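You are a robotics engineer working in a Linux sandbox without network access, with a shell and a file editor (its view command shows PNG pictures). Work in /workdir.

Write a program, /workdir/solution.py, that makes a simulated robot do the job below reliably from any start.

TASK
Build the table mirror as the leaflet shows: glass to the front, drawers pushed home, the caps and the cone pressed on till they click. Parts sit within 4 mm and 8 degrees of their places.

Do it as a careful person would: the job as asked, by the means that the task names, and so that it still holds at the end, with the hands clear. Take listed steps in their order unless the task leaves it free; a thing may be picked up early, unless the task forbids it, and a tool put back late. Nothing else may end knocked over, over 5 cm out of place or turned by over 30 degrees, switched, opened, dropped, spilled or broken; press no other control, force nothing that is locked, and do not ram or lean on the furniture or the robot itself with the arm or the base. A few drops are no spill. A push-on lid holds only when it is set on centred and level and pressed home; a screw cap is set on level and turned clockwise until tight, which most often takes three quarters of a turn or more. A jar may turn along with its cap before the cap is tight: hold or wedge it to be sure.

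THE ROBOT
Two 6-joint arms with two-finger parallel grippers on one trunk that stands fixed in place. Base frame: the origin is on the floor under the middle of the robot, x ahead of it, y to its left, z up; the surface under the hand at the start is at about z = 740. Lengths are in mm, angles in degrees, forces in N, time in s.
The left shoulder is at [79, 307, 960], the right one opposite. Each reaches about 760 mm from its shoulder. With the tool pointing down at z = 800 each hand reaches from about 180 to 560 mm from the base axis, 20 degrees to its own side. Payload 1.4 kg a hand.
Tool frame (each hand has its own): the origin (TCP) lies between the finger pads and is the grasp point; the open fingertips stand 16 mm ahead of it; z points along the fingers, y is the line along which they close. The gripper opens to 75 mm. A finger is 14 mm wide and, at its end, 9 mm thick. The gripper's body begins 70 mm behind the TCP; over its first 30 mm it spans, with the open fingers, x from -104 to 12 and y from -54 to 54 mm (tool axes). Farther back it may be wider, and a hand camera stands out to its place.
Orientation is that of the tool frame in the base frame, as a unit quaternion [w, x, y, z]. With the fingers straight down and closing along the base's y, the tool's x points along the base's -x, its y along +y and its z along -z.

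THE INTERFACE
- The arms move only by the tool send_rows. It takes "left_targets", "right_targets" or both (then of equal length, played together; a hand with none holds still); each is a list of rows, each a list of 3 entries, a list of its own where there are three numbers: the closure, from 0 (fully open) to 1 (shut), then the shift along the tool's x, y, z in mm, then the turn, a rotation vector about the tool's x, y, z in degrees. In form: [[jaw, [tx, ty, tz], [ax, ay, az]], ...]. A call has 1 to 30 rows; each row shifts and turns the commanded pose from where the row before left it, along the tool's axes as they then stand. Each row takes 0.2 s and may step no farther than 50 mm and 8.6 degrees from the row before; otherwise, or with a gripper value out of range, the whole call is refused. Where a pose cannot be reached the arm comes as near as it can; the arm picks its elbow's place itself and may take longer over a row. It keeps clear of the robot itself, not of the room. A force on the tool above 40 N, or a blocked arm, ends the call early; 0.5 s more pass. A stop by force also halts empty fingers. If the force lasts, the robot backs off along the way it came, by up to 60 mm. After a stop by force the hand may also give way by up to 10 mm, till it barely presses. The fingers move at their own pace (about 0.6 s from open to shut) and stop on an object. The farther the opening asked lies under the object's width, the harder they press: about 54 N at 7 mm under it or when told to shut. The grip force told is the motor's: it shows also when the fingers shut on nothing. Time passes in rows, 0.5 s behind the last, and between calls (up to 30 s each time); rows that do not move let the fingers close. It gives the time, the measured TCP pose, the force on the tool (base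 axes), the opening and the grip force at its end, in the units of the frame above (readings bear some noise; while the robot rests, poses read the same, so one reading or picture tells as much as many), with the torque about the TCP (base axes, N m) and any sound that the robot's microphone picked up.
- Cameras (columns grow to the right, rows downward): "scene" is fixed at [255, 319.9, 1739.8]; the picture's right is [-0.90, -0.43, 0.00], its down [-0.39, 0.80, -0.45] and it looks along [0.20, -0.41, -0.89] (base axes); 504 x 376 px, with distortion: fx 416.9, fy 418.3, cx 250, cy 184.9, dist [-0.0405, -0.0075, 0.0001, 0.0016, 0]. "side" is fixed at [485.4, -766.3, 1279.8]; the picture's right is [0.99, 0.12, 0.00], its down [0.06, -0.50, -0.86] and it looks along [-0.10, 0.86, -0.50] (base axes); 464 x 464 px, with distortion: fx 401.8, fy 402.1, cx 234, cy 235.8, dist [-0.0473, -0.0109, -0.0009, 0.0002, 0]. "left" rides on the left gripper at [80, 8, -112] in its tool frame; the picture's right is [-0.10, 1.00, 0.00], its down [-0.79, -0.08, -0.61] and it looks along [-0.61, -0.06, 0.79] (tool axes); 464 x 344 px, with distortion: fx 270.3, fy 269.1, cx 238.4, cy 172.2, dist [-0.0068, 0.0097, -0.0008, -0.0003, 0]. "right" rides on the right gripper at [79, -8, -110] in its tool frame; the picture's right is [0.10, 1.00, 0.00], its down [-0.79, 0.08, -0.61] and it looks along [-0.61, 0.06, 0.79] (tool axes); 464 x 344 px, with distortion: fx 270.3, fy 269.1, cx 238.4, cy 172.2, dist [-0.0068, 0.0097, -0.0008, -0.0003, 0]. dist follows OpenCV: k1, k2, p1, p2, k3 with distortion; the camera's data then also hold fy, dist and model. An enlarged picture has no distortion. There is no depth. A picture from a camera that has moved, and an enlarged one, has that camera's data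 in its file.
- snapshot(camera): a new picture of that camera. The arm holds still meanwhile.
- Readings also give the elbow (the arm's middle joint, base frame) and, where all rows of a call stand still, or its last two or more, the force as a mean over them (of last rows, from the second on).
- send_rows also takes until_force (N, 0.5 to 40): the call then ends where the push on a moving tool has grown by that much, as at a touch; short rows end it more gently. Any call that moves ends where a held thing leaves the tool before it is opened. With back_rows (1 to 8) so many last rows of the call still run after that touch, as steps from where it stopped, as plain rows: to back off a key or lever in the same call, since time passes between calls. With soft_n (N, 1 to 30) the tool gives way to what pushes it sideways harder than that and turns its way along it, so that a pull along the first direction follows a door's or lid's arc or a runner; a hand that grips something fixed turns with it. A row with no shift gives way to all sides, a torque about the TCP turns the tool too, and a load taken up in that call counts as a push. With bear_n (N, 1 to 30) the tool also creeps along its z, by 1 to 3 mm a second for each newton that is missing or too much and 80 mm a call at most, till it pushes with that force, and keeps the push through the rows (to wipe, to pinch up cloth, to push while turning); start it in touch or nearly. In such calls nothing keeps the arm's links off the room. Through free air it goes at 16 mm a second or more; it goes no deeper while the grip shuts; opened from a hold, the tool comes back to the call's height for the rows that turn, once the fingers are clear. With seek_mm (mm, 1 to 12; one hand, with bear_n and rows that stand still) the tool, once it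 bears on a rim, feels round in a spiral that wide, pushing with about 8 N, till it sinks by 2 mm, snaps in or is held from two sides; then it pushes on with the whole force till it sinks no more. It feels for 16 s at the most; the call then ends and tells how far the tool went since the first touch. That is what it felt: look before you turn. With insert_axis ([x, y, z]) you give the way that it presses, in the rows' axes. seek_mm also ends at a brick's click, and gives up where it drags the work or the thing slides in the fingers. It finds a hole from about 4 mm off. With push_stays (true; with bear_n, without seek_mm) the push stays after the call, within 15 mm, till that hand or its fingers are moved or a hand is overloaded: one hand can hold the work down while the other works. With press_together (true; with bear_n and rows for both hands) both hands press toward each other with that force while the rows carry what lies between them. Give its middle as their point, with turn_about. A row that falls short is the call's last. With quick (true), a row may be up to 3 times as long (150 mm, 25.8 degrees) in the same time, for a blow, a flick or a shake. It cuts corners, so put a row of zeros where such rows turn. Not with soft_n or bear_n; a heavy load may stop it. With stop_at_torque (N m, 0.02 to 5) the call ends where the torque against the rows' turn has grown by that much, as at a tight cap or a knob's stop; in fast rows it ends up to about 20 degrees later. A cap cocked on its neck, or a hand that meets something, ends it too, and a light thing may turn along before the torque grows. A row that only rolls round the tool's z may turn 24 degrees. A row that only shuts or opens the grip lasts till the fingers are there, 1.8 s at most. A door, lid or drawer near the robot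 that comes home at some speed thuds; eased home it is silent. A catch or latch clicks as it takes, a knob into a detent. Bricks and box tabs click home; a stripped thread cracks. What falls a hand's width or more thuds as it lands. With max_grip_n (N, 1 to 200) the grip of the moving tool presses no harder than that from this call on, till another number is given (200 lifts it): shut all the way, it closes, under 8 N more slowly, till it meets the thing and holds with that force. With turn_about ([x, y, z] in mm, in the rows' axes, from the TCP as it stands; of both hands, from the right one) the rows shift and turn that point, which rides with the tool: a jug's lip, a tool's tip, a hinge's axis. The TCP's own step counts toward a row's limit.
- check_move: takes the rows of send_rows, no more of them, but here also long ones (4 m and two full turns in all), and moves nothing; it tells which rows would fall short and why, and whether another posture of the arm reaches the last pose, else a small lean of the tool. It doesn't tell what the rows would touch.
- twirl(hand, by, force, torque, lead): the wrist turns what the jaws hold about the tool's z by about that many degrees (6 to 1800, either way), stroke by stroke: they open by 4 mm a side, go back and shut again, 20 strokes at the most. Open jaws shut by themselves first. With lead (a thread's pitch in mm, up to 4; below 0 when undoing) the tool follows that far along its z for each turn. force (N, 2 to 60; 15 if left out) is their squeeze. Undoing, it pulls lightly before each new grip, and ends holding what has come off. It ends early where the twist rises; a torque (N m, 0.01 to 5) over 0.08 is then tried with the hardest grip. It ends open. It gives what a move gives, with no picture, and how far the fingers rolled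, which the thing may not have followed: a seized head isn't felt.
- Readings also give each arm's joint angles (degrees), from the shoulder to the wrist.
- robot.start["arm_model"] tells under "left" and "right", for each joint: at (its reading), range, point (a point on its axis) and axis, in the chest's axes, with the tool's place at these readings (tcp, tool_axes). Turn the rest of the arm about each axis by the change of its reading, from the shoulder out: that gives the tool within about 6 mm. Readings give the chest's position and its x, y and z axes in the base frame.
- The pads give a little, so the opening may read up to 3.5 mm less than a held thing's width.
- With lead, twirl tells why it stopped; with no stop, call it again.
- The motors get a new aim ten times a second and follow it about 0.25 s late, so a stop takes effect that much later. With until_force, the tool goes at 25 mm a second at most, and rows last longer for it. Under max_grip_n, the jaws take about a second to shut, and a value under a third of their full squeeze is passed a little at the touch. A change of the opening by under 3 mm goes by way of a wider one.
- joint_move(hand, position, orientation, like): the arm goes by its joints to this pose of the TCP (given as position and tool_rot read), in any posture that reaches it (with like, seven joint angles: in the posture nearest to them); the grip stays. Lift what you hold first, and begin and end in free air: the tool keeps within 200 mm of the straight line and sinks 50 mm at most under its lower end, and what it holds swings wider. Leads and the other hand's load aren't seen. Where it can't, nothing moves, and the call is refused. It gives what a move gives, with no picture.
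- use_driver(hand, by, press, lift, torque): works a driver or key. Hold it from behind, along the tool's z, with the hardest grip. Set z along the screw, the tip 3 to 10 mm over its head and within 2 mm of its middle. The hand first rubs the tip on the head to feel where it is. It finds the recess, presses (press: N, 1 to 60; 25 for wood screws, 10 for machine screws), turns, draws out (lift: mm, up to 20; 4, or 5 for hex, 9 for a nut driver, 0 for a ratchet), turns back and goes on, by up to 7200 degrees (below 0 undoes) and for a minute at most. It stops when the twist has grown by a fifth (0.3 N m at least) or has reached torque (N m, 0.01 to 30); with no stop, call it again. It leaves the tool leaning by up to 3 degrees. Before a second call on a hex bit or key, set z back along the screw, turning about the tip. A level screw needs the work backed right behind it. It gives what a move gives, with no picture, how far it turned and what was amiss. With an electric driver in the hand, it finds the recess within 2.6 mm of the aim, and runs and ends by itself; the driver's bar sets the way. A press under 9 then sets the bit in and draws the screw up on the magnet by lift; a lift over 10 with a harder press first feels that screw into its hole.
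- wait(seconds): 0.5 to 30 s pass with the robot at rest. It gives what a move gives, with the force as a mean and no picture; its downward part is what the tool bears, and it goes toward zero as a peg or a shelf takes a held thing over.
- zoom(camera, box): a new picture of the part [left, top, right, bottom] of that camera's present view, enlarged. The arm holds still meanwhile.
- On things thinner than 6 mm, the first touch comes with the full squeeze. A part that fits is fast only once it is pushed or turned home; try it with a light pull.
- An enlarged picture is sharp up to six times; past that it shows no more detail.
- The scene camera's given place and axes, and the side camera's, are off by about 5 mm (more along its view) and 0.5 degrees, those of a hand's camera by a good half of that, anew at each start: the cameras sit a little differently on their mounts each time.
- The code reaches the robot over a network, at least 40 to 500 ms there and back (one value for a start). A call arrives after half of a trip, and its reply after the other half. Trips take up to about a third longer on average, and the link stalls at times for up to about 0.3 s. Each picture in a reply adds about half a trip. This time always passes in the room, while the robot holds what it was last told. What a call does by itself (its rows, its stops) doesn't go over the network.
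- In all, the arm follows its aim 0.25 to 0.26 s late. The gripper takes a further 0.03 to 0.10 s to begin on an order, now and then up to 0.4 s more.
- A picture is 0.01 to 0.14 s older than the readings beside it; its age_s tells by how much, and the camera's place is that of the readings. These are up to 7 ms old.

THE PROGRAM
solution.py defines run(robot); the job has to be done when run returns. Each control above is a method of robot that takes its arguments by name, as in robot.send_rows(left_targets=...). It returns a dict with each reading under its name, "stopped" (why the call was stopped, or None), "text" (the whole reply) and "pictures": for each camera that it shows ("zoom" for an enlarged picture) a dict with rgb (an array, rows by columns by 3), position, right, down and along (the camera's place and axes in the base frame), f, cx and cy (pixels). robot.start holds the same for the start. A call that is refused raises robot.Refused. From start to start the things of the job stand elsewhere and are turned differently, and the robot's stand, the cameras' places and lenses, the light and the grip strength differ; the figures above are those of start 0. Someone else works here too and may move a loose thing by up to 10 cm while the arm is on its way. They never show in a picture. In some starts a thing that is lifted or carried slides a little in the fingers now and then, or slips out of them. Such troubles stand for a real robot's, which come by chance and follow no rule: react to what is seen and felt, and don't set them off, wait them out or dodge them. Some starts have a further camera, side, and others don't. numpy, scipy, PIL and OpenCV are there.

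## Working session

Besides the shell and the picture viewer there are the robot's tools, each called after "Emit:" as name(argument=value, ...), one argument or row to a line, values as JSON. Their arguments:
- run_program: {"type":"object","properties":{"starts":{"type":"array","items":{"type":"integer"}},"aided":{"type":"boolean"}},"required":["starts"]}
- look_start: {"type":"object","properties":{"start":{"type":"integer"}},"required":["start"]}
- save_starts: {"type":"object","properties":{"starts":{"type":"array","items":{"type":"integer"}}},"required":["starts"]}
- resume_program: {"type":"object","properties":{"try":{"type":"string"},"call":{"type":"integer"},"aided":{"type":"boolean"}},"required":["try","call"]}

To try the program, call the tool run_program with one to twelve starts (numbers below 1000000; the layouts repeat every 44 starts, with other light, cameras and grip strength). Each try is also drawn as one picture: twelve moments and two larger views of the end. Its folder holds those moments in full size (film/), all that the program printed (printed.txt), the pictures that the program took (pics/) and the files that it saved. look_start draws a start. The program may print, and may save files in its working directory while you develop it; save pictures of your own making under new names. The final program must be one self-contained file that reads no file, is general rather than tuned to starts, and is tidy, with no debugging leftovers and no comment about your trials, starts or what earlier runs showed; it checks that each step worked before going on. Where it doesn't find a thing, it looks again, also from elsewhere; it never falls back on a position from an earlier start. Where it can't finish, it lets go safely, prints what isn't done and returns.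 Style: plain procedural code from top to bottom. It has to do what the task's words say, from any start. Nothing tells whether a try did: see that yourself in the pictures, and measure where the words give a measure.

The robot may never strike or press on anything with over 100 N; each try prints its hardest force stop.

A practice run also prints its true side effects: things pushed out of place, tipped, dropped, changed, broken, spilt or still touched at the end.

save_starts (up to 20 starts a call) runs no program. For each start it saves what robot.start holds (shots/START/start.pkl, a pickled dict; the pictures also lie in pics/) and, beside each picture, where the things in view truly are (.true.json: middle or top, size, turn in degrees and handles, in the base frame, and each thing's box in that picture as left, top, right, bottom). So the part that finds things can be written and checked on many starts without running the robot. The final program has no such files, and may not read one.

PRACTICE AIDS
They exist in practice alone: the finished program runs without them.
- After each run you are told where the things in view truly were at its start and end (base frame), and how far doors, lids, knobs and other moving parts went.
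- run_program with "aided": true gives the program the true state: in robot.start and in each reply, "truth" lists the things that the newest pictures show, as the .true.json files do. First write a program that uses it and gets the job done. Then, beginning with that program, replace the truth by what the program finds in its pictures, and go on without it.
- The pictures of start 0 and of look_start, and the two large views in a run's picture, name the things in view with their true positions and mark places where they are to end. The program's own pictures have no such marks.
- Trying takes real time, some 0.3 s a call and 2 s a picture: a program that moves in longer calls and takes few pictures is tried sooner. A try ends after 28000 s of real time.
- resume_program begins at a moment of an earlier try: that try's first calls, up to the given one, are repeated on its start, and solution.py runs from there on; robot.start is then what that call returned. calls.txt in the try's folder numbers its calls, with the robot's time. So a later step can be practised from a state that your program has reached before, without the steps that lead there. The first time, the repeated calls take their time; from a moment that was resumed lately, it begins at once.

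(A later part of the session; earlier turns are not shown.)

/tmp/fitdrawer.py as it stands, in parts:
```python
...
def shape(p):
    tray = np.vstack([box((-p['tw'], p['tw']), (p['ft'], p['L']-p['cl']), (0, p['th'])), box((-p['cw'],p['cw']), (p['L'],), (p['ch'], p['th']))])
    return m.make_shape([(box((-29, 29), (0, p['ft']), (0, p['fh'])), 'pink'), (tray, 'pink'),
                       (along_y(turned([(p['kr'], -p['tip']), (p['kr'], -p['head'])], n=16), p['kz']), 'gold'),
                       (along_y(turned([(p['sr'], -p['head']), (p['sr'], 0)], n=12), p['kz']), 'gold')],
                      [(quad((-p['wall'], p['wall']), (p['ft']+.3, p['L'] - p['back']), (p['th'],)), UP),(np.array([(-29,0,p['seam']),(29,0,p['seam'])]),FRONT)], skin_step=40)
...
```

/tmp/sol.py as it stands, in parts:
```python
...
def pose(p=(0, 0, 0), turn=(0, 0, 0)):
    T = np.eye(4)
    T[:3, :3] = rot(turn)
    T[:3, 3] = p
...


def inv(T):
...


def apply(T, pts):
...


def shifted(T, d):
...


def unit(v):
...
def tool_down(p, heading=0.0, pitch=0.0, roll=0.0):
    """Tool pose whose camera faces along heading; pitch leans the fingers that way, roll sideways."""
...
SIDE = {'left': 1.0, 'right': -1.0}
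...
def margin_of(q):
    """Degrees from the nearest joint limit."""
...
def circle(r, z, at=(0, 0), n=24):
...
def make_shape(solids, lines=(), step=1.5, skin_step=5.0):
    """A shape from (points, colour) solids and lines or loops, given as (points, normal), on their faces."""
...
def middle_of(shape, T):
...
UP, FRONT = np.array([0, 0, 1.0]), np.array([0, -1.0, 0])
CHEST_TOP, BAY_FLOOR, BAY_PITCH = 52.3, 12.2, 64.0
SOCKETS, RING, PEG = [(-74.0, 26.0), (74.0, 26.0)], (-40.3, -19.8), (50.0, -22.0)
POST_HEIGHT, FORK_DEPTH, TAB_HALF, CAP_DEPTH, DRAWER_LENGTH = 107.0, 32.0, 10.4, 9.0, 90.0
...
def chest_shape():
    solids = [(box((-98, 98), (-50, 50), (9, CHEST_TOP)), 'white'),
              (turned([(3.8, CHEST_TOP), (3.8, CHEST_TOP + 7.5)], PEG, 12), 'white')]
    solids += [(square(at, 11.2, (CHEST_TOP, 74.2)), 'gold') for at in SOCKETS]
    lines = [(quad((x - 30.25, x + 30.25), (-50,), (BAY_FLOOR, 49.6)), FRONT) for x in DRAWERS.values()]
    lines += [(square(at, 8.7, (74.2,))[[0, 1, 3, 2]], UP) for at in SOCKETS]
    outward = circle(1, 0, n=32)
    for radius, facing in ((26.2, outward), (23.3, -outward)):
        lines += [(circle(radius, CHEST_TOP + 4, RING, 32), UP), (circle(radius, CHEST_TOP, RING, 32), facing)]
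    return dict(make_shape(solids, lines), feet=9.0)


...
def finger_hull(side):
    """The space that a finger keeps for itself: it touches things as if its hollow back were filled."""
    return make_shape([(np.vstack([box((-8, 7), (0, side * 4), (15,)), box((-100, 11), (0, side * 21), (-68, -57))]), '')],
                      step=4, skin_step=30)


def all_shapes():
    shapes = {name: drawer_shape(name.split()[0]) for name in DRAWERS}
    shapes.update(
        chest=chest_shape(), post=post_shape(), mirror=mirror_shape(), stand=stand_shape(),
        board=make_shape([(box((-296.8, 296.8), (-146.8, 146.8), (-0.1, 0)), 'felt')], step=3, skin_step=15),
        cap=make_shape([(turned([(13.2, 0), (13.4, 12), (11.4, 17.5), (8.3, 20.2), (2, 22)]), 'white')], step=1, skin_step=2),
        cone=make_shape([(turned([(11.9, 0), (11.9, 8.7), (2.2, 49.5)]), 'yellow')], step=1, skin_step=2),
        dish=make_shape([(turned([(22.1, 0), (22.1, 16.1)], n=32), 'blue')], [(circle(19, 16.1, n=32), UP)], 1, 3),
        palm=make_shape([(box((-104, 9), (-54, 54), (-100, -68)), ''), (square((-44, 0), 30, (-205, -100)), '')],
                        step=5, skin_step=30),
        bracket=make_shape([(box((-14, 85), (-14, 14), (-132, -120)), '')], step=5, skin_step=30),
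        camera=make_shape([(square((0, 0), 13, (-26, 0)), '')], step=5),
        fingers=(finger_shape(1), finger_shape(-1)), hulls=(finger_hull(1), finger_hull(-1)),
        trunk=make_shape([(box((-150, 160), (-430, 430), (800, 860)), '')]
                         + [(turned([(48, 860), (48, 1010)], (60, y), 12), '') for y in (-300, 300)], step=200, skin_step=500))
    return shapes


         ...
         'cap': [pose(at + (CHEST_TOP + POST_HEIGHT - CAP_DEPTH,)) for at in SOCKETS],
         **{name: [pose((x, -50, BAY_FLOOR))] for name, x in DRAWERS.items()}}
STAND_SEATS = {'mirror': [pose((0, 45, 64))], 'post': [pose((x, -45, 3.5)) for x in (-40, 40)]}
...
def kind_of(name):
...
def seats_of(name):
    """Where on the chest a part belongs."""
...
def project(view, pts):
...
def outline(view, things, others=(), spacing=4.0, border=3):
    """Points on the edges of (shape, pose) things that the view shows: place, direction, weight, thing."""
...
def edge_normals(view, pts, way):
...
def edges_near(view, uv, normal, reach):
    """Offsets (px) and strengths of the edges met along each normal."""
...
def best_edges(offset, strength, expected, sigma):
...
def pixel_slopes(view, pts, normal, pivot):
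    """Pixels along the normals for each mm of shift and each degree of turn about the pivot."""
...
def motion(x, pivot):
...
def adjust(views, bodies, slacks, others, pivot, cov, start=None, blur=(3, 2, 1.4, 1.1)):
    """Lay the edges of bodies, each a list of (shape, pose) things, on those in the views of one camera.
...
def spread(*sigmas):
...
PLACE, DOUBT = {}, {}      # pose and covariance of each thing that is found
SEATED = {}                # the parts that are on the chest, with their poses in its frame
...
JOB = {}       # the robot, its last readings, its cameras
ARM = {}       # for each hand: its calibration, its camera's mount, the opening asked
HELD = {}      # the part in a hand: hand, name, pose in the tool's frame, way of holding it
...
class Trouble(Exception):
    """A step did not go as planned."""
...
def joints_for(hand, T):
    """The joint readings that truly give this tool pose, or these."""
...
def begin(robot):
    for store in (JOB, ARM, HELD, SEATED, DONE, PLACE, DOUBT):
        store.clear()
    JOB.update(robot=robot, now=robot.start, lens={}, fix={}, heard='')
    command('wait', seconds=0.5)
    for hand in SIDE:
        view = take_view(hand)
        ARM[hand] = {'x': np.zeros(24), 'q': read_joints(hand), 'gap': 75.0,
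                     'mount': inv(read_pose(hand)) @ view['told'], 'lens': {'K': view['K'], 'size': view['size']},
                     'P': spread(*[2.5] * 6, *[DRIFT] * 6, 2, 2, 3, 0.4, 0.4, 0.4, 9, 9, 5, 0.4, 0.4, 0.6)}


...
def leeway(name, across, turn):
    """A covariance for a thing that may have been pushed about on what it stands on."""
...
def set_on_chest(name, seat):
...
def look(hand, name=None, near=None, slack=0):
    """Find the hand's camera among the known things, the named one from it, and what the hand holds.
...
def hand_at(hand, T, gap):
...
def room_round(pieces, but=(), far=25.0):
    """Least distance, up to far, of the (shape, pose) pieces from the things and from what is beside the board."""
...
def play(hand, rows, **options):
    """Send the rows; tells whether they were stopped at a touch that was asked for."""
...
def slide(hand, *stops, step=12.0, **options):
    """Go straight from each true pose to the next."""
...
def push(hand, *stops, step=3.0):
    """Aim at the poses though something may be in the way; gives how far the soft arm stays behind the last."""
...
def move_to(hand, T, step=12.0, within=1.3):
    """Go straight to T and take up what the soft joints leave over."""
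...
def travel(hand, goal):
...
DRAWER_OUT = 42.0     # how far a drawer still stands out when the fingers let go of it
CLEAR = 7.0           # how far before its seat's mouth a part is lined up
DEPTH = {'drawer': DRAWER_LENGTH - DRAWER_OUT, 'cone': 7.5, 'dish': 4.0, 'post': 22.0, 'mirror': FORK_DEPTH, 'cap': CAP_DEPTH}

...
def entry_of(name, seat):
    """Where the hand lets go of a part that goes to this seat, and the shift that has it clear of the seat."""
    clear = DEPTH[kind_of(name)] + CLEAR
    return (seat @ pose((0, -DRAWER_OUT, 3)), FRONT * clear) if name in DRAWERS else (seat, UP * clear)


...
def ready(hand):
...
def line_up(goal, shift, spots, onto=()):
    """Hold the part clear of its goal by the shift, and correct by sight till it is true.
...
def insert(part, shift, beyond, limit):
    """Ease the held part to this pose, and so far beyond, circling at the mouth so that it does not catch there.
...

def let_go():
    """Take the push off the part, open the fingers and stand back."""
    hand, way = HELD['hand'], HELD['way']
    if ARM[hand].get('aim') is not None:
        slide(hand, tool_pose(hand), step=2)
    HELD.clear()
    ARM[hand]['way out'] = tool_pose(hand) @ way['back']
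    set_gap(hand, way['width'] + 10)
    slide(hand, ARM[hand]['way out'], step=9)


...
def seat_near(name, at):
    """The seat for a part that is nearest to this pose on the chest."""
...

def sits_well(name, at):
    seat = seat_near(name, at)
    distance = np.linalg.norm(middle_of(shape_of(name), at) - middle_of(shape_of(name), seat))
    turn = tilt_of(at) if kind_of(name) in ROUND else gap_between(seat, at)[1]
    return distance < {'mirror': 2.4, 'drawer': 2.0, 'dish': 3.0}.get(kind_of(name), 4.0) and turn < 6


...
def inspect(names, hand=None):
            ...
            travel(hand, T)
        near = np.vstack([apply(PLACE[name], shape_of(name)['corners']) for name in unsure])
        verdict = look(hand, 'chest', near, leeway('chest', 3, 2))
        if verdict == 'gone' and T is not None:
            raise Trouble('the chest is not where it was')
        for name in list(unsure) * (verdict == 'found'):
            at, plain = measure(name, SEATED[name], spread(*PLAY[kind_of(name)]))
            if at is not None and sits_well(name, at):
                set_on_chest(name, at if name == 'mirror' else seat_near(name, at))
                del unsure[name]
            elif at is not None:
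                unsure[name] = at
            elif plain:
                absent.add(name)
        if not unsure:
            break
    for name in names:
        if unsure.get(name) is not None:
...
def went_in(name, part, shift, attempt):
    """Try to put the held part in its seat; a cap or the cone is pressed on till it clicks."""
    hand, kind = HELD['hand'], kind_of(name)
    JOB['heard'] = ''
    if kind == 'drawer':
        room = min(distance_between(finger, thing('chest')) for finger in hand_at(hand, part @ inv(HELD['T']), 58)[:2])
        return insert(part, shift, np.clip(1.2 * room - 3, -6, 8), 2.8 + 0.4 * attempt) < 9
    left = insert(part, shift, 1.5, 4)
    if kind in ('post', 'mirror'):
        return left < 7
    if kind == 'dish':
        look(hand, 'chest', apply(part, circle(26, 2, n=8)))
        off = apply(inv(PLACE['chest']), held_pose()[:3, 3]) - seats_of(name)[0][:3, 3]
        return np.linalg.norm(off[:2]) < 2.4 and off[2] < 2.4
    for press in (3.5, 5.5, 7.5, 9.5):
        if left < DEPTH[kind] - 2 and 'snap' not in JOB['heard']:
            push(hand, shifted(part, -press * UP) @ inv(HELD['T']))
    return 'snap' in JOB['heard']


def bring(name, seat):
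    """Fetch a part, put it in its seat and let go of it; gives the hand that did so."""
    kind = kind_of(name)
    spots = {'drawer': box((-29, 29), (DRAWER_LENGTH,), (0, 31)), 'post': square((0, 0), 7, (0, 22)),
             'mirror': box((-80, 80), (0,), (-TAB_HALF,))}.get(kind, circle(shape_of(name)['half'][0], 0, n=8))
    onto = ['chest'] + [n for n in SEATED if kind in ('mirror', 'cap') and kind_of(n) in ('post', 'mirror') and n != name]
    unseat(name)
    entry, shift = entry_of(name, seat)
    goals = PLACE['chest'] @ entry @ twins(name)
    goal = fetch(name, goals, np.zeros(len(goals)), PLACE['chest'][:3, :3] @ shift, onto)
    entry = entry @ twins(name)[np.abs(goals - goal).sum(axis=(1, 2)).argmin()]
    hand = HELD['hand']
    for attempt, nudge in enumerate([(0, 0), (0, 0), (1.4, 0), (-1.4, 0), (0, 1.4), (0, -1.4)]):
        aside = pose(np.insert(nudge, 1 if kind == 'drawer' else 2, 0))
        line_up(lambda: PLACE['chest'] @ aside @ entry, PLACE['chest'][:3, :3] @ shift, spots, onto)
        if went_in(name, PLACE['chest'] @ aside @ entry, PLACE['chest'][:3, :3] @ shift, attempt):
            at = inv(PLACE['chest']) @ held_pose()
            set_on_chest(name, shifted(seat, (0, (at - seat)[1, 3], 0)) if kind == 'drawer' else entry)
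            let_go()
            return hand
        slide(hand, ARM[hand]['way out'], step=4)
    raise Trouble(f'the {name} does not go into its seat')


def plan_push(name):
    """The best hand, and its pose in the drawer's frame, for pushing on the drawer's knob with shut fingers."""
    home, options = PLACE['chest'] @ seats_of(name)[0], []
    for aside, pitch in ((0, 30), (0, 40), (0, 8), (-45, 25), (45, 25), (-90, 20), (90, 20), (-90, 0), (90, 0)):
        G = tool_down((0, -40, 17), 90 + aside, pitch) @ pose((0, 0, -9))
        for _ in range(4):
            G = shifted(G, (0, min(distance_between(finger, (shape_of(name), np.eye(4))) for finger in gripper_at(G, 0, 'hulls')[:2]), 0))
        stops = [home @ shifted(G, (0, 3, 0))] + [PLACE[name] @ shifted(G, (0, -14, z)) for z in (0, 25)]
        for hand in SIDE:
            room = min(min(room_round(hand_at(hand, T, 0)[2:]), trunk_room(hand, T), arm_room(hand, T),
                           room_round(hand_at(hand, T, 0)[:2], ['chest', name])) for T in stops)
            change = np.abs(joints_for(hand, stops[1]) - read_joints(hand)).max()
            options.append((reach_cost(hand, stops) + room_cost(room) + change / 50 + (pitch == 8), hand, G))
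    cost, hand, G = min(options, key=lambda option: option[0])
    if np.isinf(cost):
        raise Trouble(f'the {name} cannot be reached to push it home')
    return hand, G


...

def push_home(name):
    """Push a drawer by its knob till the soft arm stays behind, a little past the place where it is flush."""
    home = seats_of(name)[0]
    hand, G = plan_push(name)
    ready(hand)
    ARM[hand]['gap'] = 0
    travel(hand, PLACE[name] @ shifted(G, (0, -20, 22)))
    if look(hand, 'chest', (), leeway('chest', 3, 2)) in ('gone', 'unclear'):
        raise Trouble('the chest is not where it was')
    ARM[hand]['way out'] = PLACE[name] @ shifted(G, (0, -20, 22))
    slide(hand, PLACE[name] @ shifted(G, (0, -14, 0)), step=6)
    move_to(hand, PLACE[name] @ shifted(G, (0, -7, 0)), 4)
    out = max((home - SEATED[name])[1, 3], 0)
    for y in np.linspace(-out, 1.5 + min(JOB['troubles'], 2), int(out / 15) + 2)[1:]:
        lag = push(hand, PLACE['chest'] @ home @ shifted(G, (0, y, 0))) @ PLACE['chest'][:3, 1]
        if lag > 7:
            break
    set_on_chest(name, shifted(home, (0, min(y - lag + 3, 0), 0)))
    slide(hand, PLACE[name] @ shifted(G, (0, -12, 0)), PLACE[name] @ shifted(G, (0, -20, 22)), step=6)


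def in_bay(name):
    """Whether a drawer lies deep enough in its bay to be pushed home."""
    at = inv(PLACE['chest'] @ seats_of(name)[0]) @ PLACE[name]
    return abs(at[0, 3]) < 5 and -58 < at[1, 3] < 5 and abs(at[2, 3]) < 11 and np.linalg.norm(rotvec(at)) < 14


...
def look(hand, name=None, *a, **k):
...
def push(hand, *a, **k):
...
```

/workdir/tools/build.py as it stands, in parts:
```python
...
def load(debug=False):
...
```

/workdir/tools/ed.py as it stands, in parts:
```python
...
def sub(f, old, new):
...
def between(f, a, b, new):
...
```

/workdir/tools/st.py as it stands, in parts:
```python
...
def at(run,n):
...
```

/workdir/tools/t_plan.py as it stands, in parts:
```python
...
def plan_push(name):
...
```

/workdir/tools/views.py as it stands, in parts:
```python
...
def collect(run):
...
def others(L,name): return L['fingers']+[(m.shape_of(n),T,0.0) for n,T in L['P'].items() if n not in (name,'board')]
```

View /workdir/v/a.png

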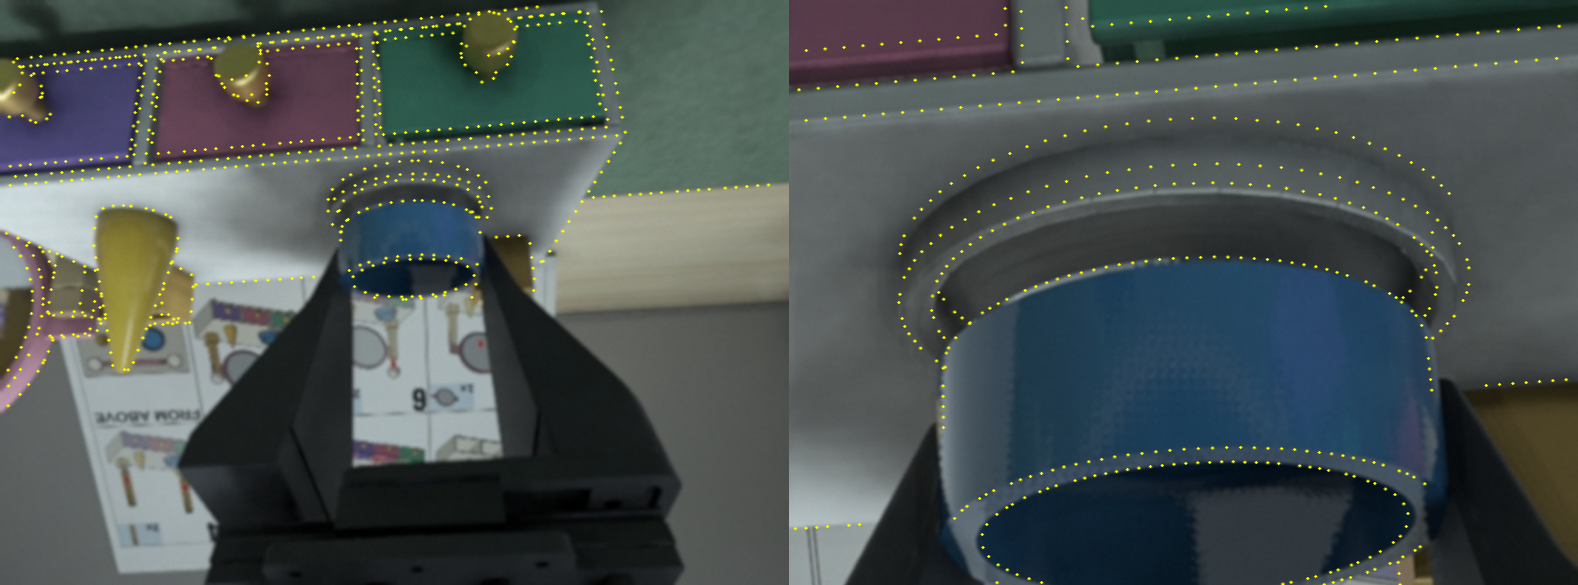

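```bash
cd /workdir; cat > /tmp/a.py <<'E'
import sys; sys.path.insert(0,'/workdir/tools')
from st import *
# rectify the chest top from several looks
def top(run,n,hand,z):
    m=at(run,n)
    for k in list(m.SEATED):
        if 'drawer' in k: m.SEATED.pop(k); m.PLACE.pop(k)
    m.look(hand,'chest',np.zeros((1,3)),m.leeway('chest',3,2))
    v=m.JOB['views'][-1]; s=8
    xs,ys=np.meshgrid(np.arange(-75,-5,1/s),np.arange(-55,12,1/s))
    P=np.stack([xs,ys,np.full_like(xs,z)],-1)
    uv=m.project(v,m.apply(m.PLACE['chest'],P.reshape(-1,3)))[0].reshape(P.shape[:2]+(2,)).astype(np.float32)
    im=cv2.remap(v['rgb'][...,::-1],uv,None,cv2.INTER_CUBIC)
    im=cv2.normalize(im,None,-60,330,cv2.NORM_MINMAX)
    for r in (26.2,23.3):
        for a in np.arange(0,360,6):
            p=(np.array(m.RING)+r*np.array([np.cos(np.radians(a)),np.sin(np.radians(a))])-(-75,-55))*s
            cv2.circle(im,(int(p[0]),int(p[1])),1,(0,255,255),-1)
    for x in range(0,560,20): cv2.circle(im,(x,5*s),1,(0,0,255),-1)
    print(m.apply(m.inv(m.PLACE['chest']),v['cam'][:3,3]))
    return im
ims=[np.hstack([top(*a,z) for a in (('019_start0',135,'right'),('019_start0',138,'right'),('019_start8',237,'left'))]) for z in (52.3,56.3)]
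cv2.imwrite('/workdir/v/a.png',np.vstack(ims))
E
OMP_NUM_THREADS=1 python3 /tmp/a.py | grep -v LOOK | cut -c1-150 | head -9
```

```text
   chest moved MUCH [ 5.  -0.6  0.   0.4 -0.4 -1.2] est [480.3 -74.7 785.6] y-90.5 t0.4 true [478.0, -74.0, 785.0] y-90.0 t0
[   9.7 -166.   285.8]
   chest moved [ 0.   0.8  0.2 -0.1 -0.   0. ] est [480.3 -74.  785.8] y-90.4 t0.4 true [478.0, -74.0, 785.0] y-90.0 t0
[ -79.  -142.9  285.8]
   chest moved [-0.2 -0.2 -0.   0.2 -0.1  0.3] est [466.4 -71.8 785.7] y-89.1 t0.4 true [474.0, -73.0, 785.0] y-89.0 t0
   held dish slid [ 0.3 -0.3 -0.8  0.1 -0.9 -0. ] inchest [-40.6 -19.7  62.5] r[ 0.2 -1.  89.8] err [ 0.7  4.3 -0.8] ttilt 1
[ -47.7 -156.9  120.4]
   chest moved MUCH [ 5.  -0.6  0.   0.4 -0.4 -1.2] est [480.3 -74.7 785.6] y-90.5 t0.4 true [478.0, -74.0, 785.0] y-90.0 t0
[   9.7 -166.   285.8]
```

View /workdir/v/a.png

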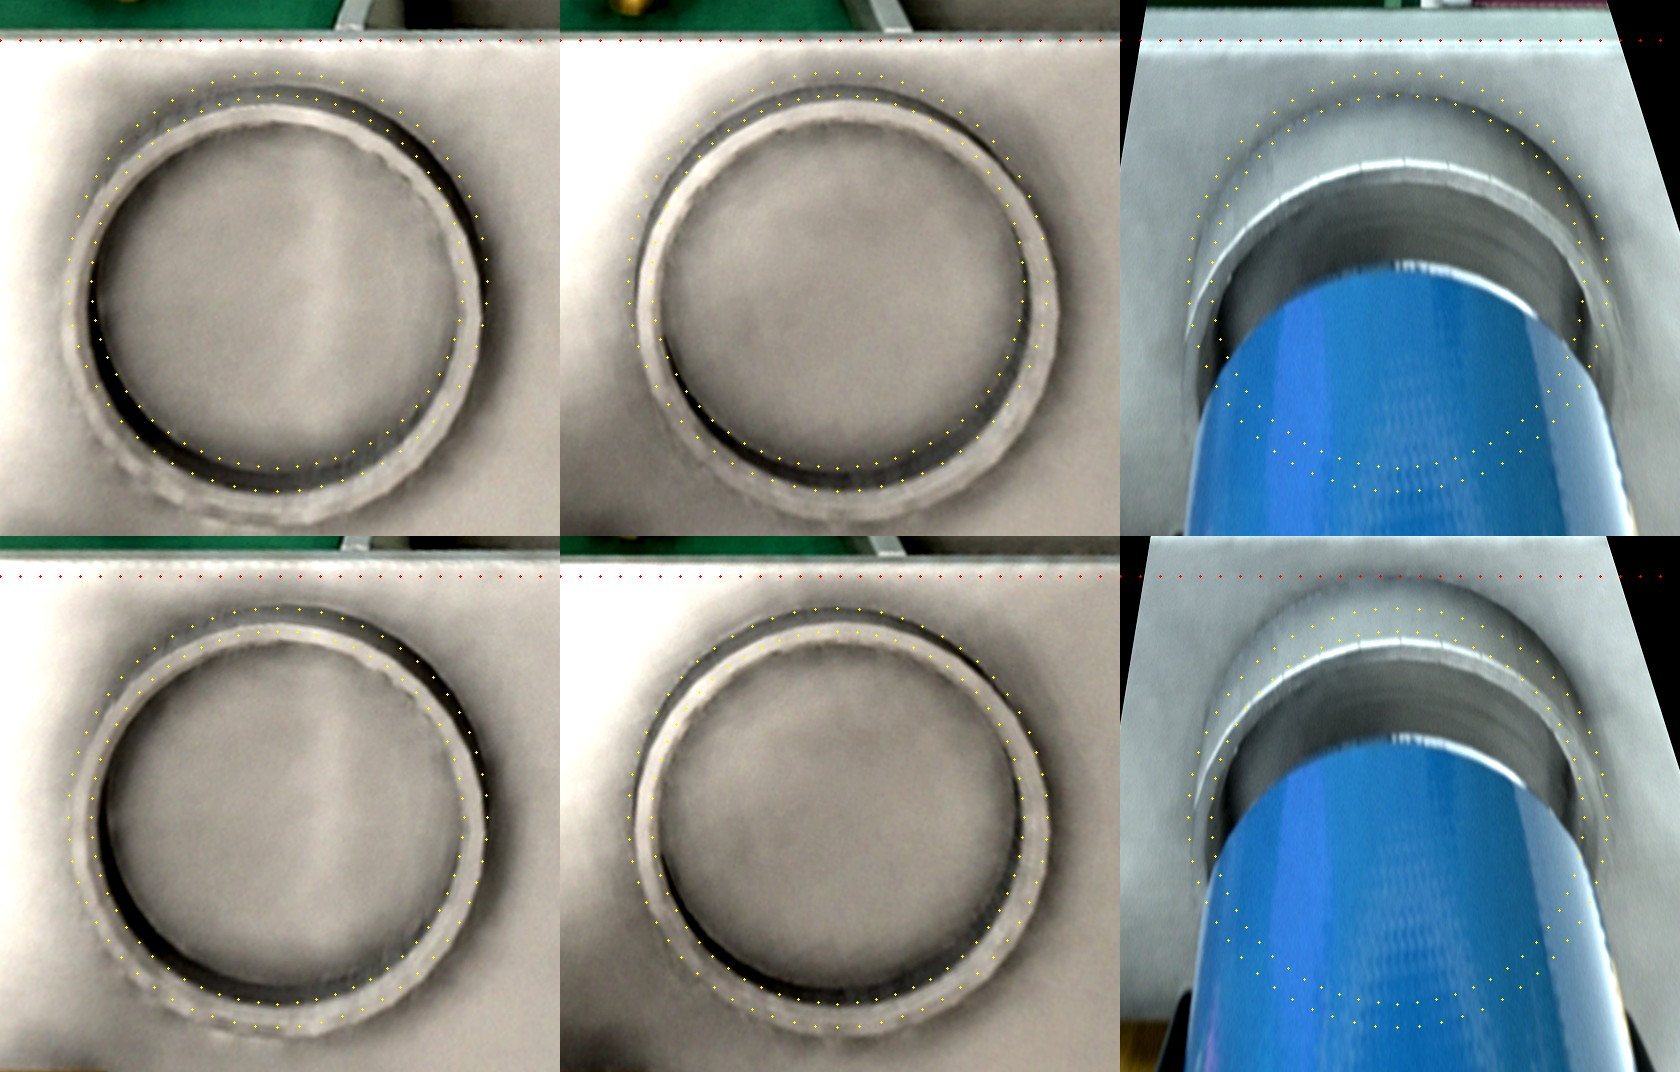

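```bash
cd /workdir; cat tools/views.py; ls tools; cat src/shape.py | head -75
```

```text
"""collect(run): (call, hand, name, views, PLACE, held things, screens) for each look of a run, from the recorded states"""
from st import *
import re
def states(run):
    out={}
    with open(f'/workdir/runs/{run}/states.pkl','rb') as f:
        try:
            while True:
                s=pickle.load(f); out[s[0]]=s
        except EOFError: pass
    return out
def collect(run):
    S=states(run); R=replies(run); out=[]
    for line in open(f'/workdir/runs/{run}/debug.txt'):
        g=re.match(r'\[(\d+)\] LOOK (.) (.*?) (found|hidden|gone|unclear)',line)
        if not g or int(g[1]) not in S: continue
        n=int(g[1]); hand={'l':'left','r':'right'}[g[2]]
        for store,saved in zip((m.JOB,m.ARM,m.HELD,m.SEATED,m.PLACE,m.DOUBT,m.DONE),S[n][1:]): store.clear(); store.update(saved)
        m.JOB['now']=next(r[2] for r in R[n::-1] if 'left_position' in r[2])
        views=[]
        for c,k,r in R[n-(R[n][0]=='zoom'):n+1]:
            p=list(r['pictures'].values())[0]; v=m.make_view(dict(p,rgb=cv2.imdecode(p['rgb'],1)))
            v['cam']=m.camera_pose(hand,v['told']); v.update(cast=m.JOB['lens'].get(hand,(0,0)),shaded=True); views.append(v)
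        T=m.tool_pose(hand); P=dict(m.PLACE)
        if m.HELD.get('hand')==hand: P[m.HELD['name']]=T@m.HELD['T']
        out.append(dict(n=n,hand=hand,name=g[3],verdict=g[4],views=views,P=P,held=m.HELD.get('name'),seated=list(m.SEATED),fingers=[p+(1.2,) for p in m.gripper_at(T,m.read_gap(hand))]))
    return out
def others(L,name): return L['fingers']+[(m.shape_of(n),T,0.0) for n,T in L['P'].items() if n not in (name,'board')]
allplan.sh
build.py
dv.py
ed.py
joints.py
lg.sh
log.sh
mont.py
old
r1.py
replay.py
rest.py
seq.py
st.py
t_find.py
t_plan.py
t_top.py
tab.py
views.py
from geo import *
from scipy.spatial import ConvexHull


# ---------------------------------------------------------------- shapes made of convex solids

def box(xs, ys, zs):
    return np.array([(x, y, z) for x in xs for y in ys for z in zs], float)


def circle(r, z, at=(0, 0), n=24):
    a = np.arange(n) * 2 * np.pi / n
    r = r * 2 / (1 + np.cos(np.pi / n))
    return np.c_[at[0] + r * np.cos(a), at[1] + r * np.sin(a), np.full(n, float(z))]


def turned(profile, at=(0, 0), n=24):
    return np.vstack([circle(r, z, at, n) for r, z in profile])


def along_y(pts, height=0.0):
    """Lay a shape that was turned about z along y."""
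    return np.c_[pts[:, 0], pts[:, 2], pts[:, 1] + height]


def quad(xs, ys, zs):
    return box(xs, ys, zs)[[0, 1, 3, 2]]


def hull_of(pts):
    """Faces (as planes), edges (ends and both face normals) and triangles of a convex solid."""
    hull = ConvexHull(pts)
    edges = []
    for i, tri in enumerate(hull.simplices):
        for k, j in enumerate(hull.neighbors[i]):
            if j > i and hull.equations[i, :3] @ hull.equations[j, :3] < 0.99999:
                a, b = np.delete(tri, k)
                edges.append((pts[a], pts[b], hull.equations[i, :3], hull.equations[j, :3]))
    return np.unique(hull.equations.round(6), axis=0), edges, hull


def depth_in(shape, pts):
    """Distance of points from each solid of a shape, below 0 inside (a lower bound outside)."""
    planes = shape['planes']
    return np.maximum.reduceat(pts @ planes[:, :3].T + planes[:, 3], shape['first'], axis=1)


def make_shape(solids, lines=(), step=1.5, skin_step=5.0):
    """A shape from (points, colour) solids and lines or loops, given as (points, normal), on their faces."""
    hulls = [hull_of(np.asarray(p, float)) for p, _ in solids]
    shape = {'planes': np.vstack([h[0] for h in hulls]),
             'first': np.cumsum([0] + [len(h[0]) for h in hulls[:-1]]),
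             'solids': [p for p, _ in solids], 'corners': np.vstack([p for p, _ in solids]), 'feet': 0.0}
    colours = np.array([c for _, c in solids])
    edges = [e + (k,) for k, h in enumerate(hulls) for e in h[1]]
    for pts, normal in lines:
        normals = np.broadcast_to(normal, pts.shape)
        edges += [(a, b, n, n, -1) for a, b, n in zip(pts, np.roll(pts, -1, axis=0), normals)][len(pts) == 2:]
    rows = []
    for a, b, n1, n2, owner in edges:
        length = np.linalg.norm(b - a)
        n = max(1, round(length / step))
        rows += [np.r_[a + (b - a) * (i + 0.5) / n, (b - a) / length, n1, n2, owner, length / n] for i in range(n)]
    rows = np.array(rows)
    probes = np.vstack([shape['corners'], rows[rows[:, 12] >= 0, :3]])
    shape['probes'] = probes[np.unique(np.round(probes / 5), axis=0, return_index=True)[1]]
    p, n1, n2, owner = rows[:, :3], rows[:, 6:9], rows[:, 9:12], rows[:, 12].astype(int)
    sharp = (np.sum(n1 * n2, axis=1) < 0.8) | (owner < 0)
    alike = colours[owner][:, None] == colours[None, :]
    covered = [((depth_in(shape, p + 0.2 * d) < 0) & alike).any(axis=1) for d in (n1 - n2, n2 - n1, n1 + n2)]
    seam = sharp & (owner >= 0) & (covered[0] | covered[1]) & ~covered[2]
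    shape.update(edge=p[~seam], way=rows[~seam, 3:6], n1=n1[~seam], n2=n2[~seam], sharp=sharp[~seam],
                 length=rows[~seam, 13])
    rng = np.random.default_rng(0)
    skin = []
```

```bash
cd /workdir; cat > tools/refit.py <<'E'
"""refit(name, builder, params, fixed, looks): bundle fit of shape parameters"""
from views import *
def refit(kind,builder,par,free,looks,rounds=(2.0,1.5,1.2,1.0,1.0),minamt=60,prior=1.0):
    par=dict(par); p0=dict(par)
    items=[]
    for L in looks:
        for name in L['P']:
            if name.rstrip(' 12')==kind: items.append([L,name,L['P'][name].copy()])
    for sigma in rounds:
        S=builder(par); D=[]
        for k in free:
            S2=builder(dict(par,**{k:par[k]+1e-3}))
            D.append((S2['edge']-S['edge'])/1e-3 if S2['edge'].shape==S['edge'].shape and np.abs(S2['edge']-S['edge']).max()<0.01 else None)
            if D[-1] is None:
                from scipy.spatial import cKDTree
                i=cKDTree(S2['edge']+0.01*S2['way']**2).query(S['edge']+0.01*S['way']**2)[1]; d=(S2['edge'][i]-S['edge'])/1e-3; d[np.abs(d).max(axis=1)>10]=0; D[-1]=d
        D=np.stack(D,1)
        from scipy.spatial import cKDTree
        tree=cKDTree(S['edge'])
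        A=np.eye(len(free))/prior**2; b=-np.array([par[k]-p0[k] for k in free])/prior**2; tot=0; amt=0; used=0
        for it in items:
            L,name,T=it; oth=others(L,name); piv=m.middle_of(S,T)
            if m.outline(L['views'][-1],[(S,T)],oth)[2].sum()<minamt: continue
            cov=m.spread(1.5,1.5,1.5,0.7,0.7,0.7)
            fit=m.adjust(L['views'],[[(S,T)]],[cov],oth,piv,m.EXACT,None,(sigma,sigma*0.8))
            if fit['share'][0]<0.5: continue
            it[2]=T=fit['moves'][1]@T; tot+=fit['share'][0]*fit['amount'][0]; amt+=fit['amount'][0]; used+=1
            H=np.zeros((6+len(free),)*2); g=np.zeros(6+len(free)); H[:6,:6]=np.linalg.inv(cov)
            for v in L['views']:
                pts,way,weight,_=m.outline(v,[(S,T)],oth)
                if not len(pts): continue
                uv,nrm=m.edge_normals(v,pts,way); J=m.pixel_slopes(v,pts,nrm,piv)
                idx=tree.query(m.apply(m.inv(T),pts))[1]
                Jp=np.einsum('nk,npk->np',J[:,:3],D[idx]@T[:3,:3].T)
                noise=np.hypot(0.9,0.25*v['K'][0,0]/m.project(v,pts)[1])
                off,st=m.edges_near(v,uv,nrm,int(3*sigma*noise.max())+3)
                found,clear,like=m.best_edges(off,st,np.zeros(len(pts)),sigma*noise)
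                w=0.25*weight*like/noise**2; JJ=np.c_[J,Jp]
                H+=JJ.T@(w[:,None]*JJ); g+=JJ.T@(w*found)
            K=H[6:,:6]@np.linalg.inv(H[:6,:6]); A+=H[6:,6:]-K@H[:6,6:]; b+=g[6:]-K@g[:6]
        d=np.linalg.solve(A,b)
        for k,x in zip(free,d): par[k]+=1.3*x if sigma>1 else x
        print(f'share {tot/max(amt,1):.3f} n {used}',' '.join(f'{k} {par[k]:.2f}' for k in free),flush=True)
    return par
E
cat > /tmp/a.py <<'E'
import sys; sys.path.insert(0,'/workdir/tools')
from refit import *
box,turned,square,quad,circle,UP,FRONT=m.box,m.turned,m.square,m.quad,m.circle,m.UP,m.FRONT
def chest(p):
    top=p['top']; SO=[(-p['sx'],p['sy']),(p['sx'],p['sy'])]; R=(p['rx'],p['ry'])
    solids = [(box((-98, 98), (-50, p['back']), (p['bot'], top)), 'white'),(turned([(p['pr'], top), (p['pr'], top + p['ph'])], (p['px'],p['py']), 12), 'white')]
    solids += [(square(at, p['sh'], (top, 74.2)), 'gold') for at in SO]
    lines = [(quad((x - p['bw'], x + p['bw']), (-50,), (p['bf'], p['bc'])), FRONT) for x in (-p['bp'],0,p['bp'])]
    lines += [(square(at, p['mo'], (74.2,))[[0, 1, 3, 2]], UP) for at in SO]
    outward = circle(1, 0, n=32)
    for radius, facing in ((p['ro'], outward), (p['ri'], -outward)):
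        lines += [(circle(radius, top + p['rh'], R, 32), UP), (circle(radius, top, R, 32), facing)]
    return m.make_shape(solids, lines)
par=dict(top=52.3,sx=74,sy=26,rx=-40.2,ry=-18.8,back=50,bot=9,pr=3.8,ph=7.5,px=50,py=-22,sh=11.2,bw=30.25,bf=12.2,bc=49.6,bp=64,mo=8.7,ro=25.9,ri=23.2,rh=4.3)
looks=[]
for run,upto in zip(sys.argv[1::2],sys.argv[2::2]):
    looks+=[L for L in collect(run) if L['n']<int(upto) and L['name']=='chest' and L['verdict']=='found']
print(len(looks))
refit('chest',chest,par,list(par),looks)
E
(OMP_NUM_THREADS=1 python3 /tmp/a.py 019_start0 200 019_start8 260 > /tmp/o1 2>&1 &  OMP_NUM_THREADS=1 python3 /tmp/a.py 019_start5 200 018_start0 200 018_start5 200 > /tmp/o2 2>&1; wait); cat /tmp/o1 /tmp/o2
```

```text
53
share 0.757 n 44 top 52.28 sx 74.14 sy 26.54 rx -40.13 ry -18.79 back 49.94 bot 9.18 pr 3.83 ph 7.13 px 50.09 py -21.71 sh 11.21 bw 30.15 bf 11.74 bc 49.56 bp 63.95 mo 8.50 ro 25.41 ri 22.95 rh 4.18
share 0.774 n 44 top 52.27 sx 74.12 sy 26.48 rx -40.14 ry -18.89 back 49.90 bot 9.13 pr 3.83 ph 7.09 px 50.09 py -21.72 sh 11.23 bw 30.13 bf 11.70 bc 49.55 bp 63.92 mo 8.55 ro 25.30 ri 22.92 rh 4.02
share 0.775 n 44 top 52.28 sx 74.12 sy 26.47 rx -40.13 ry -18.93 back 49.82 bot 9.16 pr 3.83 ph 7.12 px 50.11 py -21.74 sh 11.23 bw 30.13 bf 11.84 bc 49.58 bp 63.93 mo 8.55 ro 25.25 ri 22.96 rh 3.89
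share 0.777 n 44 top 52.28 sx 74.12 sy 26.45 rx -40.13 ry -18.96 back 49.77 bot 9.17 pr 3.84 ph 7.15 px 50.12 py -21.75 sh 11.23 bw 30.13 bf 11.96 bc 49.60 bp 63.94 mo 8.55 ro 25.22 ri 22.98 rh 3.84
share 0.780 n 44 top 52.28 sx 74.12 sy 26.45 rx -40.12 ry -18.98 back 49.74 bot 9.17 pr 3.84 ph 7.16 px 50.12 py -21.75 sh 11.23 bw 30.13 bf 12.04 bc 49.62 bp 63.94 mo 8.56 ro 25.19 ri 23.00 rh 3.81
```

```bash
sleep 20; cat /tmp/o2; pgrep -a python | head
```

```text
53
share 0.757 n 44 top 52.28 sx 74.14 sy 26.54 rx -40.13 ry -18.79 back 49.94 bot 9.18 pr 3.83 ph 7.13 px 50.09 py -21.71 sh 11.21 bw 30.15 bf 11.74 bc 49.56 bp 63.95 mo 8.50 ro 25.41 ri 22.95 rh 4.18
share 0.774 n 44 top 52.27 sx 74.12 sy 26.48 rx -40.14 ry -18.89 back 49.90 bot 9.13 pr 3.83 ph 7.09 px 50.09 py -21.72 sh 11.23 bw 30.13 bf 11.70 bc 49.55 bp 63.92 mo 8.55 ro 25.30 ri 22.92 rh 4.02
share 0.775 n 44 top 52.28 sx 74.12 sy 26.47 rx -40.13 ry -18.93 back 49.82 bot 9.16 pr 3.83 ph 7.12 px 50.11 py -21.74 sh 11.23 bw 30.13 bf 11.84 bc 49.58 bp 63.93 mo 8.55 ro 25.25 ri 22.96 rh 3.89
share 0.777 n 44 top 52.28 sx 74.12 sy 26.45 rx -40.13 ry -18.96 back 49.77 bot 9.17 pr 3.84 ph 7.15 px 50.12 py -21.75 sh 11.23 bw 30.13 bf 11.96 bc 49.60 bp 63.94 mo 8.55 ro 25.22 ri 22.98 rh 3.84
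share 0.780 n 44 top 52.28 sx 74.12 sy 26.45 rx -40.12 ry -18.98 back 49.74 bot 9.17 pr 3.84 ph 7.16 px 50.12 py -21.75 sh 11.23 bw 30.13 bf 12.04 bc 49.62 bp 63.94 mo 8.56 ro 25.19 ri 23.00 rh 3.81
```

```bash
cd /workdir; cat /tmp/o1; OMP_NUM_THREADS=1 python3 /tmp/a.py 019_start8 260; echo rc $?; free -m
```

```text
37
share 0.740 n 35 top 52.33 sx 74.20 sy 26.67 rx -40.05 ry -18.55 back 49.90 bot 9.13 pr 3.83 ph 7.11 px 50.17 py -21.57 sh 11.13 bw 30.11 bf 11.61 bc 49.68 bp 64.01 mo 8.40 ro 25.39 ri 22.90 rh 4.26
share 0.764 n 35 top 52.28 sx 74.17 sy 26.68 rx -39.96 ry -18.55 back 49.96 bot 9.05 pr 3.83 ph 7.11 px 50.13 py -21.54 sh 11.16 bw 30.12 bf 11.46 bc 49.61 bp 64.01 mo 8.39 ro 25.26 ri 22.77 rh 4.23
share 0.766 n 35 top 52.27 sx 74.16 sy 26.66 rx -39.95 ry -18.54 back 49.89 bot 9.02 pr 3.84 ph 7.14 px 50.14 py -21.54 sh 11.16 bw 30.13 bf 11.53 bc 49.59 bp 64.01 mo 8.39 ro 25.22 ri 22.73 rh 4.18
share 0.766 n 35 top 52.27 sx 74.16 sy 26.64 rx -39.97 ry -18.52 back 49.85 bot 9.01 pr 3.84 ph 7.18 px 50.14 py -21.54 sh 11.16 bw 30.14 bf 11.63 bc 49.59 bp 64.01 mo 8.39 ro 25.23 ri 22.72 rh 4.12
share 0.766 n 35 top 52.27 sx 74.16 sy 26.63 rx -39.98 ry -18.50 back 49.83 bot 9.01 pr 3.84 ph 7.19 px 50.14 py -21.54 sh 11.16 bw 30.14 bf 11.70 bc 49.60 bp 64.01 mo 8.39 ro 25.24 ri 22.71 rh 4.08
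rc 0
               total        used        free      shared  buff/cache   available
Mem:            3987         356        3540          13         307        3630
Swap:              0           0           0
```

```bash
cd /workdir; cat > /tmp/b.py <<'E'
import sys; sys.path.insert(0,'/workdir/tools')
from refit import *
box,turned,square,quad,circle,UP,FRONT=m.box,m.turned,m.square,m.quad,m.circle,m.UP,m.FRONT
looks=[L for L in collect('019_start8') if 195<L['n']<360]
def dish(p): return m.make_shape([(turned([(p['r0'], 0), (p['r1'], p['h'])], n=32), 'blue')], [(circle(p['ri'], p['h'], n=32), UP)], 1, 3)
refit('dish',dish,dict(r0=22.1,r1=22.1,h=16.1,ri=19),['r0','h','ri'],looks,minamt=50)
def cone(p): return m.make_shape([(turned([(p['r0'], 0), (p['r1'], p['z1']), (p['r2'], p['h'])]), 'yellow')], step=1, skin_step=2)
refit('cone',cone,dict(r0=11.9,r1=11.9,z1=8.7,r2=2.2,h=49.5),['r1','z1','r2','h'],looks,minamt=50)
E
OMP_NUM_THREADS=1 python3 /tmp/b.py; python3 - <<'E'
import json,glob
seen={}
for f in glob.glob('/workdir/shots/0/pics/*.true.json'):
    for t in json.load(open(f))['things']: seen[t['name']]=t['size']
print(seen)
E
```

```text
share 0.834 n 31 r0 22.18 h 15.78 ri 19.15
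share 0.849 n 31 r0 22.10 h 15.70 ri 19.02
share 0.856 n 31 r0 22.03 h 15.64 ri 18.96
share 0.858 n 31 r0 22.00 h 15.60 ri 18.93
share 0.862 n 31 r0 21.97 h 15.56 ri 18.90
share 0.900 n 5 r1 11.97 z1 8.93 r2 2.12 h 49.11
share 0.914 n 5 r1 11.96 z1 8.88 r2 2.15 h 49.13
share 0.915 n 5 r1 11.95 z1 8.89 r2 2.15 h 49.12
share 0.917 n 5 r1 11.96 z1 8.88 r2 2.17 h 49.08
share 0.916 n 5 r1 11.96 z1 8.86 r2 2.17 h 49.14Traceback (most recent call last):
  File "<stdin>", line 4, in <module>
KeyError: 'size'
```

```bash
cd /workdir
cat > /tmp/e.py <<'E'
import sys; sys.path.insert(0,'/workdir/tools')
from ed import *
sub('parts',"CHEST_TOP, BAY_FLOOR, BAY_PITCH = 52.3, 12.2, 64.0","CHEST_TOP, BAY_FLOOR, BAY_PITCH, BAY_SUNK = 52.3, 12.1, 64.0, 4.0")
sub('parts',"[(-74.0, 26.0), (74.0, 26.0)], (-40.3, -19.8), (50.0, -22.0)","[(-74.1, 26.5), (74.1, 26.5)], (-40.1, -18.8), (50.1, -21.7)")
sub('parts',"(3.8, CHEST_TOP + 7.5)","(3.8, CHEST_TOP + 7.2)")
sub('parts',"(x - 30.25, x + 30.25), (-50,), (BAY_FLOOR, 49.6)","(x - 30.15, x + 30.15), (-50,), (11.9, 49.6)")
sub('parts',"square(at, 8.7, (74.2,))","square(at, 8.5, (74.2,))")
sub('parts',"((26.2, outward), (23.3, -outward))","((25.2, outward), (22.9, -outward))")
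sub('parts',"turned([(22.1, 0), (22.1, 16.1)], n=32), 'blue')], [(circle(19, 16.1, n=32), UP)]","turned([(22.05, 0.1), (22.05, 15.8)], n=32), 'blue')], [(circle(19, 15.8, n=32), UP)]")
sub('parts',"(11.9, 8.7), (2.2, 49.5)","(11.95, 8.8), (2.2, 49.2)")
sub('parts',"pose((x, -50, BAY_FLOOR))","pose((x, BAY_SUNK - 50, BAY_FLOOR))")
sub('parts',"box((-8, 7), (0, side * 4), (15,))","box((-8, 7), (0, side * 8), (15,))")
sub('plan',"seat @ pose((0, -DRAWER_OUT, 3))","seat @ pose((0, -DRAWER_OUT - BAY_SUNK, 3))")
sub('plan',"'cone': 7.5","'cone': 7.2")
between('job',"    for aside, pitch in ((0, 30)","        for hand in SIDE:\n            room = min(min(room_round(hand_at(hand, T, 0)[2:])",
'''    for aside, pitch in ((0, 30), (0, 40), (0, 20), (-45, 25), (45, 25), (-90, 20), (90, 20), (-90, 0), (90, 0)):
        G = tool_down((0, 0, 17), 90 + aside, pitch) @ pose((0, 0, -9))
        G = shifted(G, (0, -13 - apply(G, box((-7, 7), (-10, 10), (5, 15)))[:, 1].max(), 0))
        stops = [home @ shifted(G, (0, 3, 0))] + [PLACE[name] @ shifted(G, (0, -14, z)) for z in (0, 25)]
''')
sub('job',"+ change / 50 + (pitch == 8), hand, G))","+ change / 50 + abs(aside) / 200 + abs(pitch - 32) / 25, hand, G))")
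between('job',"def push_home(name):","def in_bay(name):",
'''def push_home(name):
    """Push a drawer by its knob to its stop; the light chest may give way a little."""
    home = seats_of(name)[0]
    hand, G = plan_push(name)
    ready(hand)
    ARM[hand]['gap'] = 0
    travel(hand, PLACE[name] @ shifted(G, (0, -20, 22)))
    if look(hand, 'chest', (), leeway('chest', 3, 2)) in ('gone', 'unclear'):
        raise Trouble('the chest is not where it was')
    ARM[hand]['way out'] = PLACE[name] @ shifted(G, (0, -20, 22))
    slide(hand, PLACE[name] @ shifted(G, (0, -14, 0)), step=6)
    move_to(hand, PLACE[name] @ shifted(G, (0, -7, 0)), 4)
    out = max((home - SEATED[name])[1, 3], 0)
    for y in np.linspace(-out, 3.0 + 1.5 * JOB['pushes'].count(name), int(out / 20) + 2)[1:]:
        if push(hand, PLACE['chest'] @ home @ shifted(G, (0, y, 0))) @ PLACE['chest'][:3, 1] > 7:
            break
    JOB['pushes'] = JOB['pushes'][-2:] + [name]
    set_on_chest(name, home)
    slide(hand, PLACE[name] @ shifted(G, (0, -14, 0)), PLACE[name] @ shifted(G, (0, -20, 22)), step=6)


''')
sub('cell',"lens={}, fix={}, heard='')","lens={}, fix={}, heard='', pushes=[])")
sub('job',"and -58 < at[1, 3] < 5","and -62 < at[1, 3] < 4")
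sub('job',"""                set_on_chest(name, at if name == 'mirror' else seat_near(name, at))
""","""                set_on_chest(name, settled(name, at))
""")
sub('job',"def sits_well(name, at):",'''def settled(name, at):
    """The seat of a part that was measured at this pose; the mirror and the drawers keep what they have of their play."""
    seat = seat_near(name, at)
    free = {'mirror': (1, 0, 0), 'drawer': (0, at[1, 3] < seat[1, 3], 0)}.get(kind_of(name), 0)
    return shifted(seat, (at - seat)[:3, 3] * free)


def sits_well(name, at):''')
sub('job',"def let_go():",'''def hook_in(part):
    """Set the held dish into its ring: one edge first, along to the wall, then level. Gives the way still to go."""
    hand, T = HELD['hand'], part @ inv(HELD['T'])

    def tipped(toward, angle, shift, height):
        edge = part[:3, 3] + 22 * toward
        return motion(np.r_[shift * toward + height * UP, angle * np.cross(UP, toward)], edge) @ T

    ahead = unit(np.cross(T[:3, 1], UP))
    toward = max(ahead, -ahead, key=lambda way: margin_of(joints_for(hand, tipped(way, 9, -4, 2))))
    path = ((9, -4, 8), (9, -4, 1), (9, 3.5, 1), (3, 3, 0.5), (0, 1.5, -1.5))
    return -1.5 - push(hand, *(tipped(toward, *stop) for stop in path), step=5)[2]


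def let_go():''')
between('job',"    left = insert(part, shift, 1.5, 4)","    for press in (3.5",
'''    if kind == 'dish':
        return hook_in(part) < 1.3
    left = insert(part, shift, 1.5, 4)
    if kind in ('post', 'mirror'):
        return left < 7
''')
between('job',"    for attempt, nudge in enumerate(","        line_up(lambda: PLACE['chest'] @ aside",
'''    across = (1, 0, 0) if kind == 'drawer' else unit((inv(PLACE['chest']) @ goal @ inv(HELD['T']))[:3, 1] * (1, 1, 0))
    other = unit(np.cross(shift, across))
    for attempt, (a, b) in enumerate([(0, 0), (0, 0), (0, 2), (0, -2), (1.5, 0), (-1.5, 0), (0, 4), (0, -4)]):
        aside = pose(a * np.array(across) + b * other * (0.6 if kind == 'drawer' else 1))
''')
E
python3 /tmp/e.py; cat tools/ed.py | head -20; python3 tools/build.py debug; OMP_NUM_THREADS=1 timeout 500 python3 tools/t_plan.py 0 8 2>&1 | tail -30
```

```text
"""sub(file, old, new): exact single replacement in src/"""
def sub(f, old, new):
    p=f'/workdir/src/{f}.py'; s=open(p).read()
    assert s.count(old)==1, (f, s.count(old), old[:70])
    open(p,'w').write(s.replace(old,new))
def between(f, a, b, new):
    p=f'/workdir/src/{f}.py'; s=open(p).read()
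    i=s.index(a); j=s.index(b,i+1) if b else len(s)
    open(p,'w').write(s[:i]+new+s[j:])
Traceback (most recent call last):
  File "/workdir/tools/t_plan.py", line 52, in <module>
    m.run(s)
    ~~~~~^^^
  File "/tmp/sol.py", line 2244, in run
    while next_step():
          ~~~~~~~~~^^
  File "/tmp/sol.py", line 2199, in next_step
    fit_drawer(min(waiting(kind), key=lambda name: bother(name, seats_of(name)[0])))
    ~~~~~~~~~~^^^^^^^^^^^^^^^^^^^^^^^^^^^^^^^^^^^^^^^^^^^^^^^^^^^^^^^^^^^^^^^^^^^^^^
  File "/tmp/sol.py", line 2133, in fit_drawer
    push_home(name)
    ~~~~~~~~~^^^^^^
  File "/tmp/sol.py", line 2116, in push_home
    for y in np.linspace(-out, 3.0 + 1.5 * JOB['pushes'].count(name), int(out / 20) + 2)[1:]:
                                           ~~~^^^^^^^^^^
KeyError: 'pushes'
```

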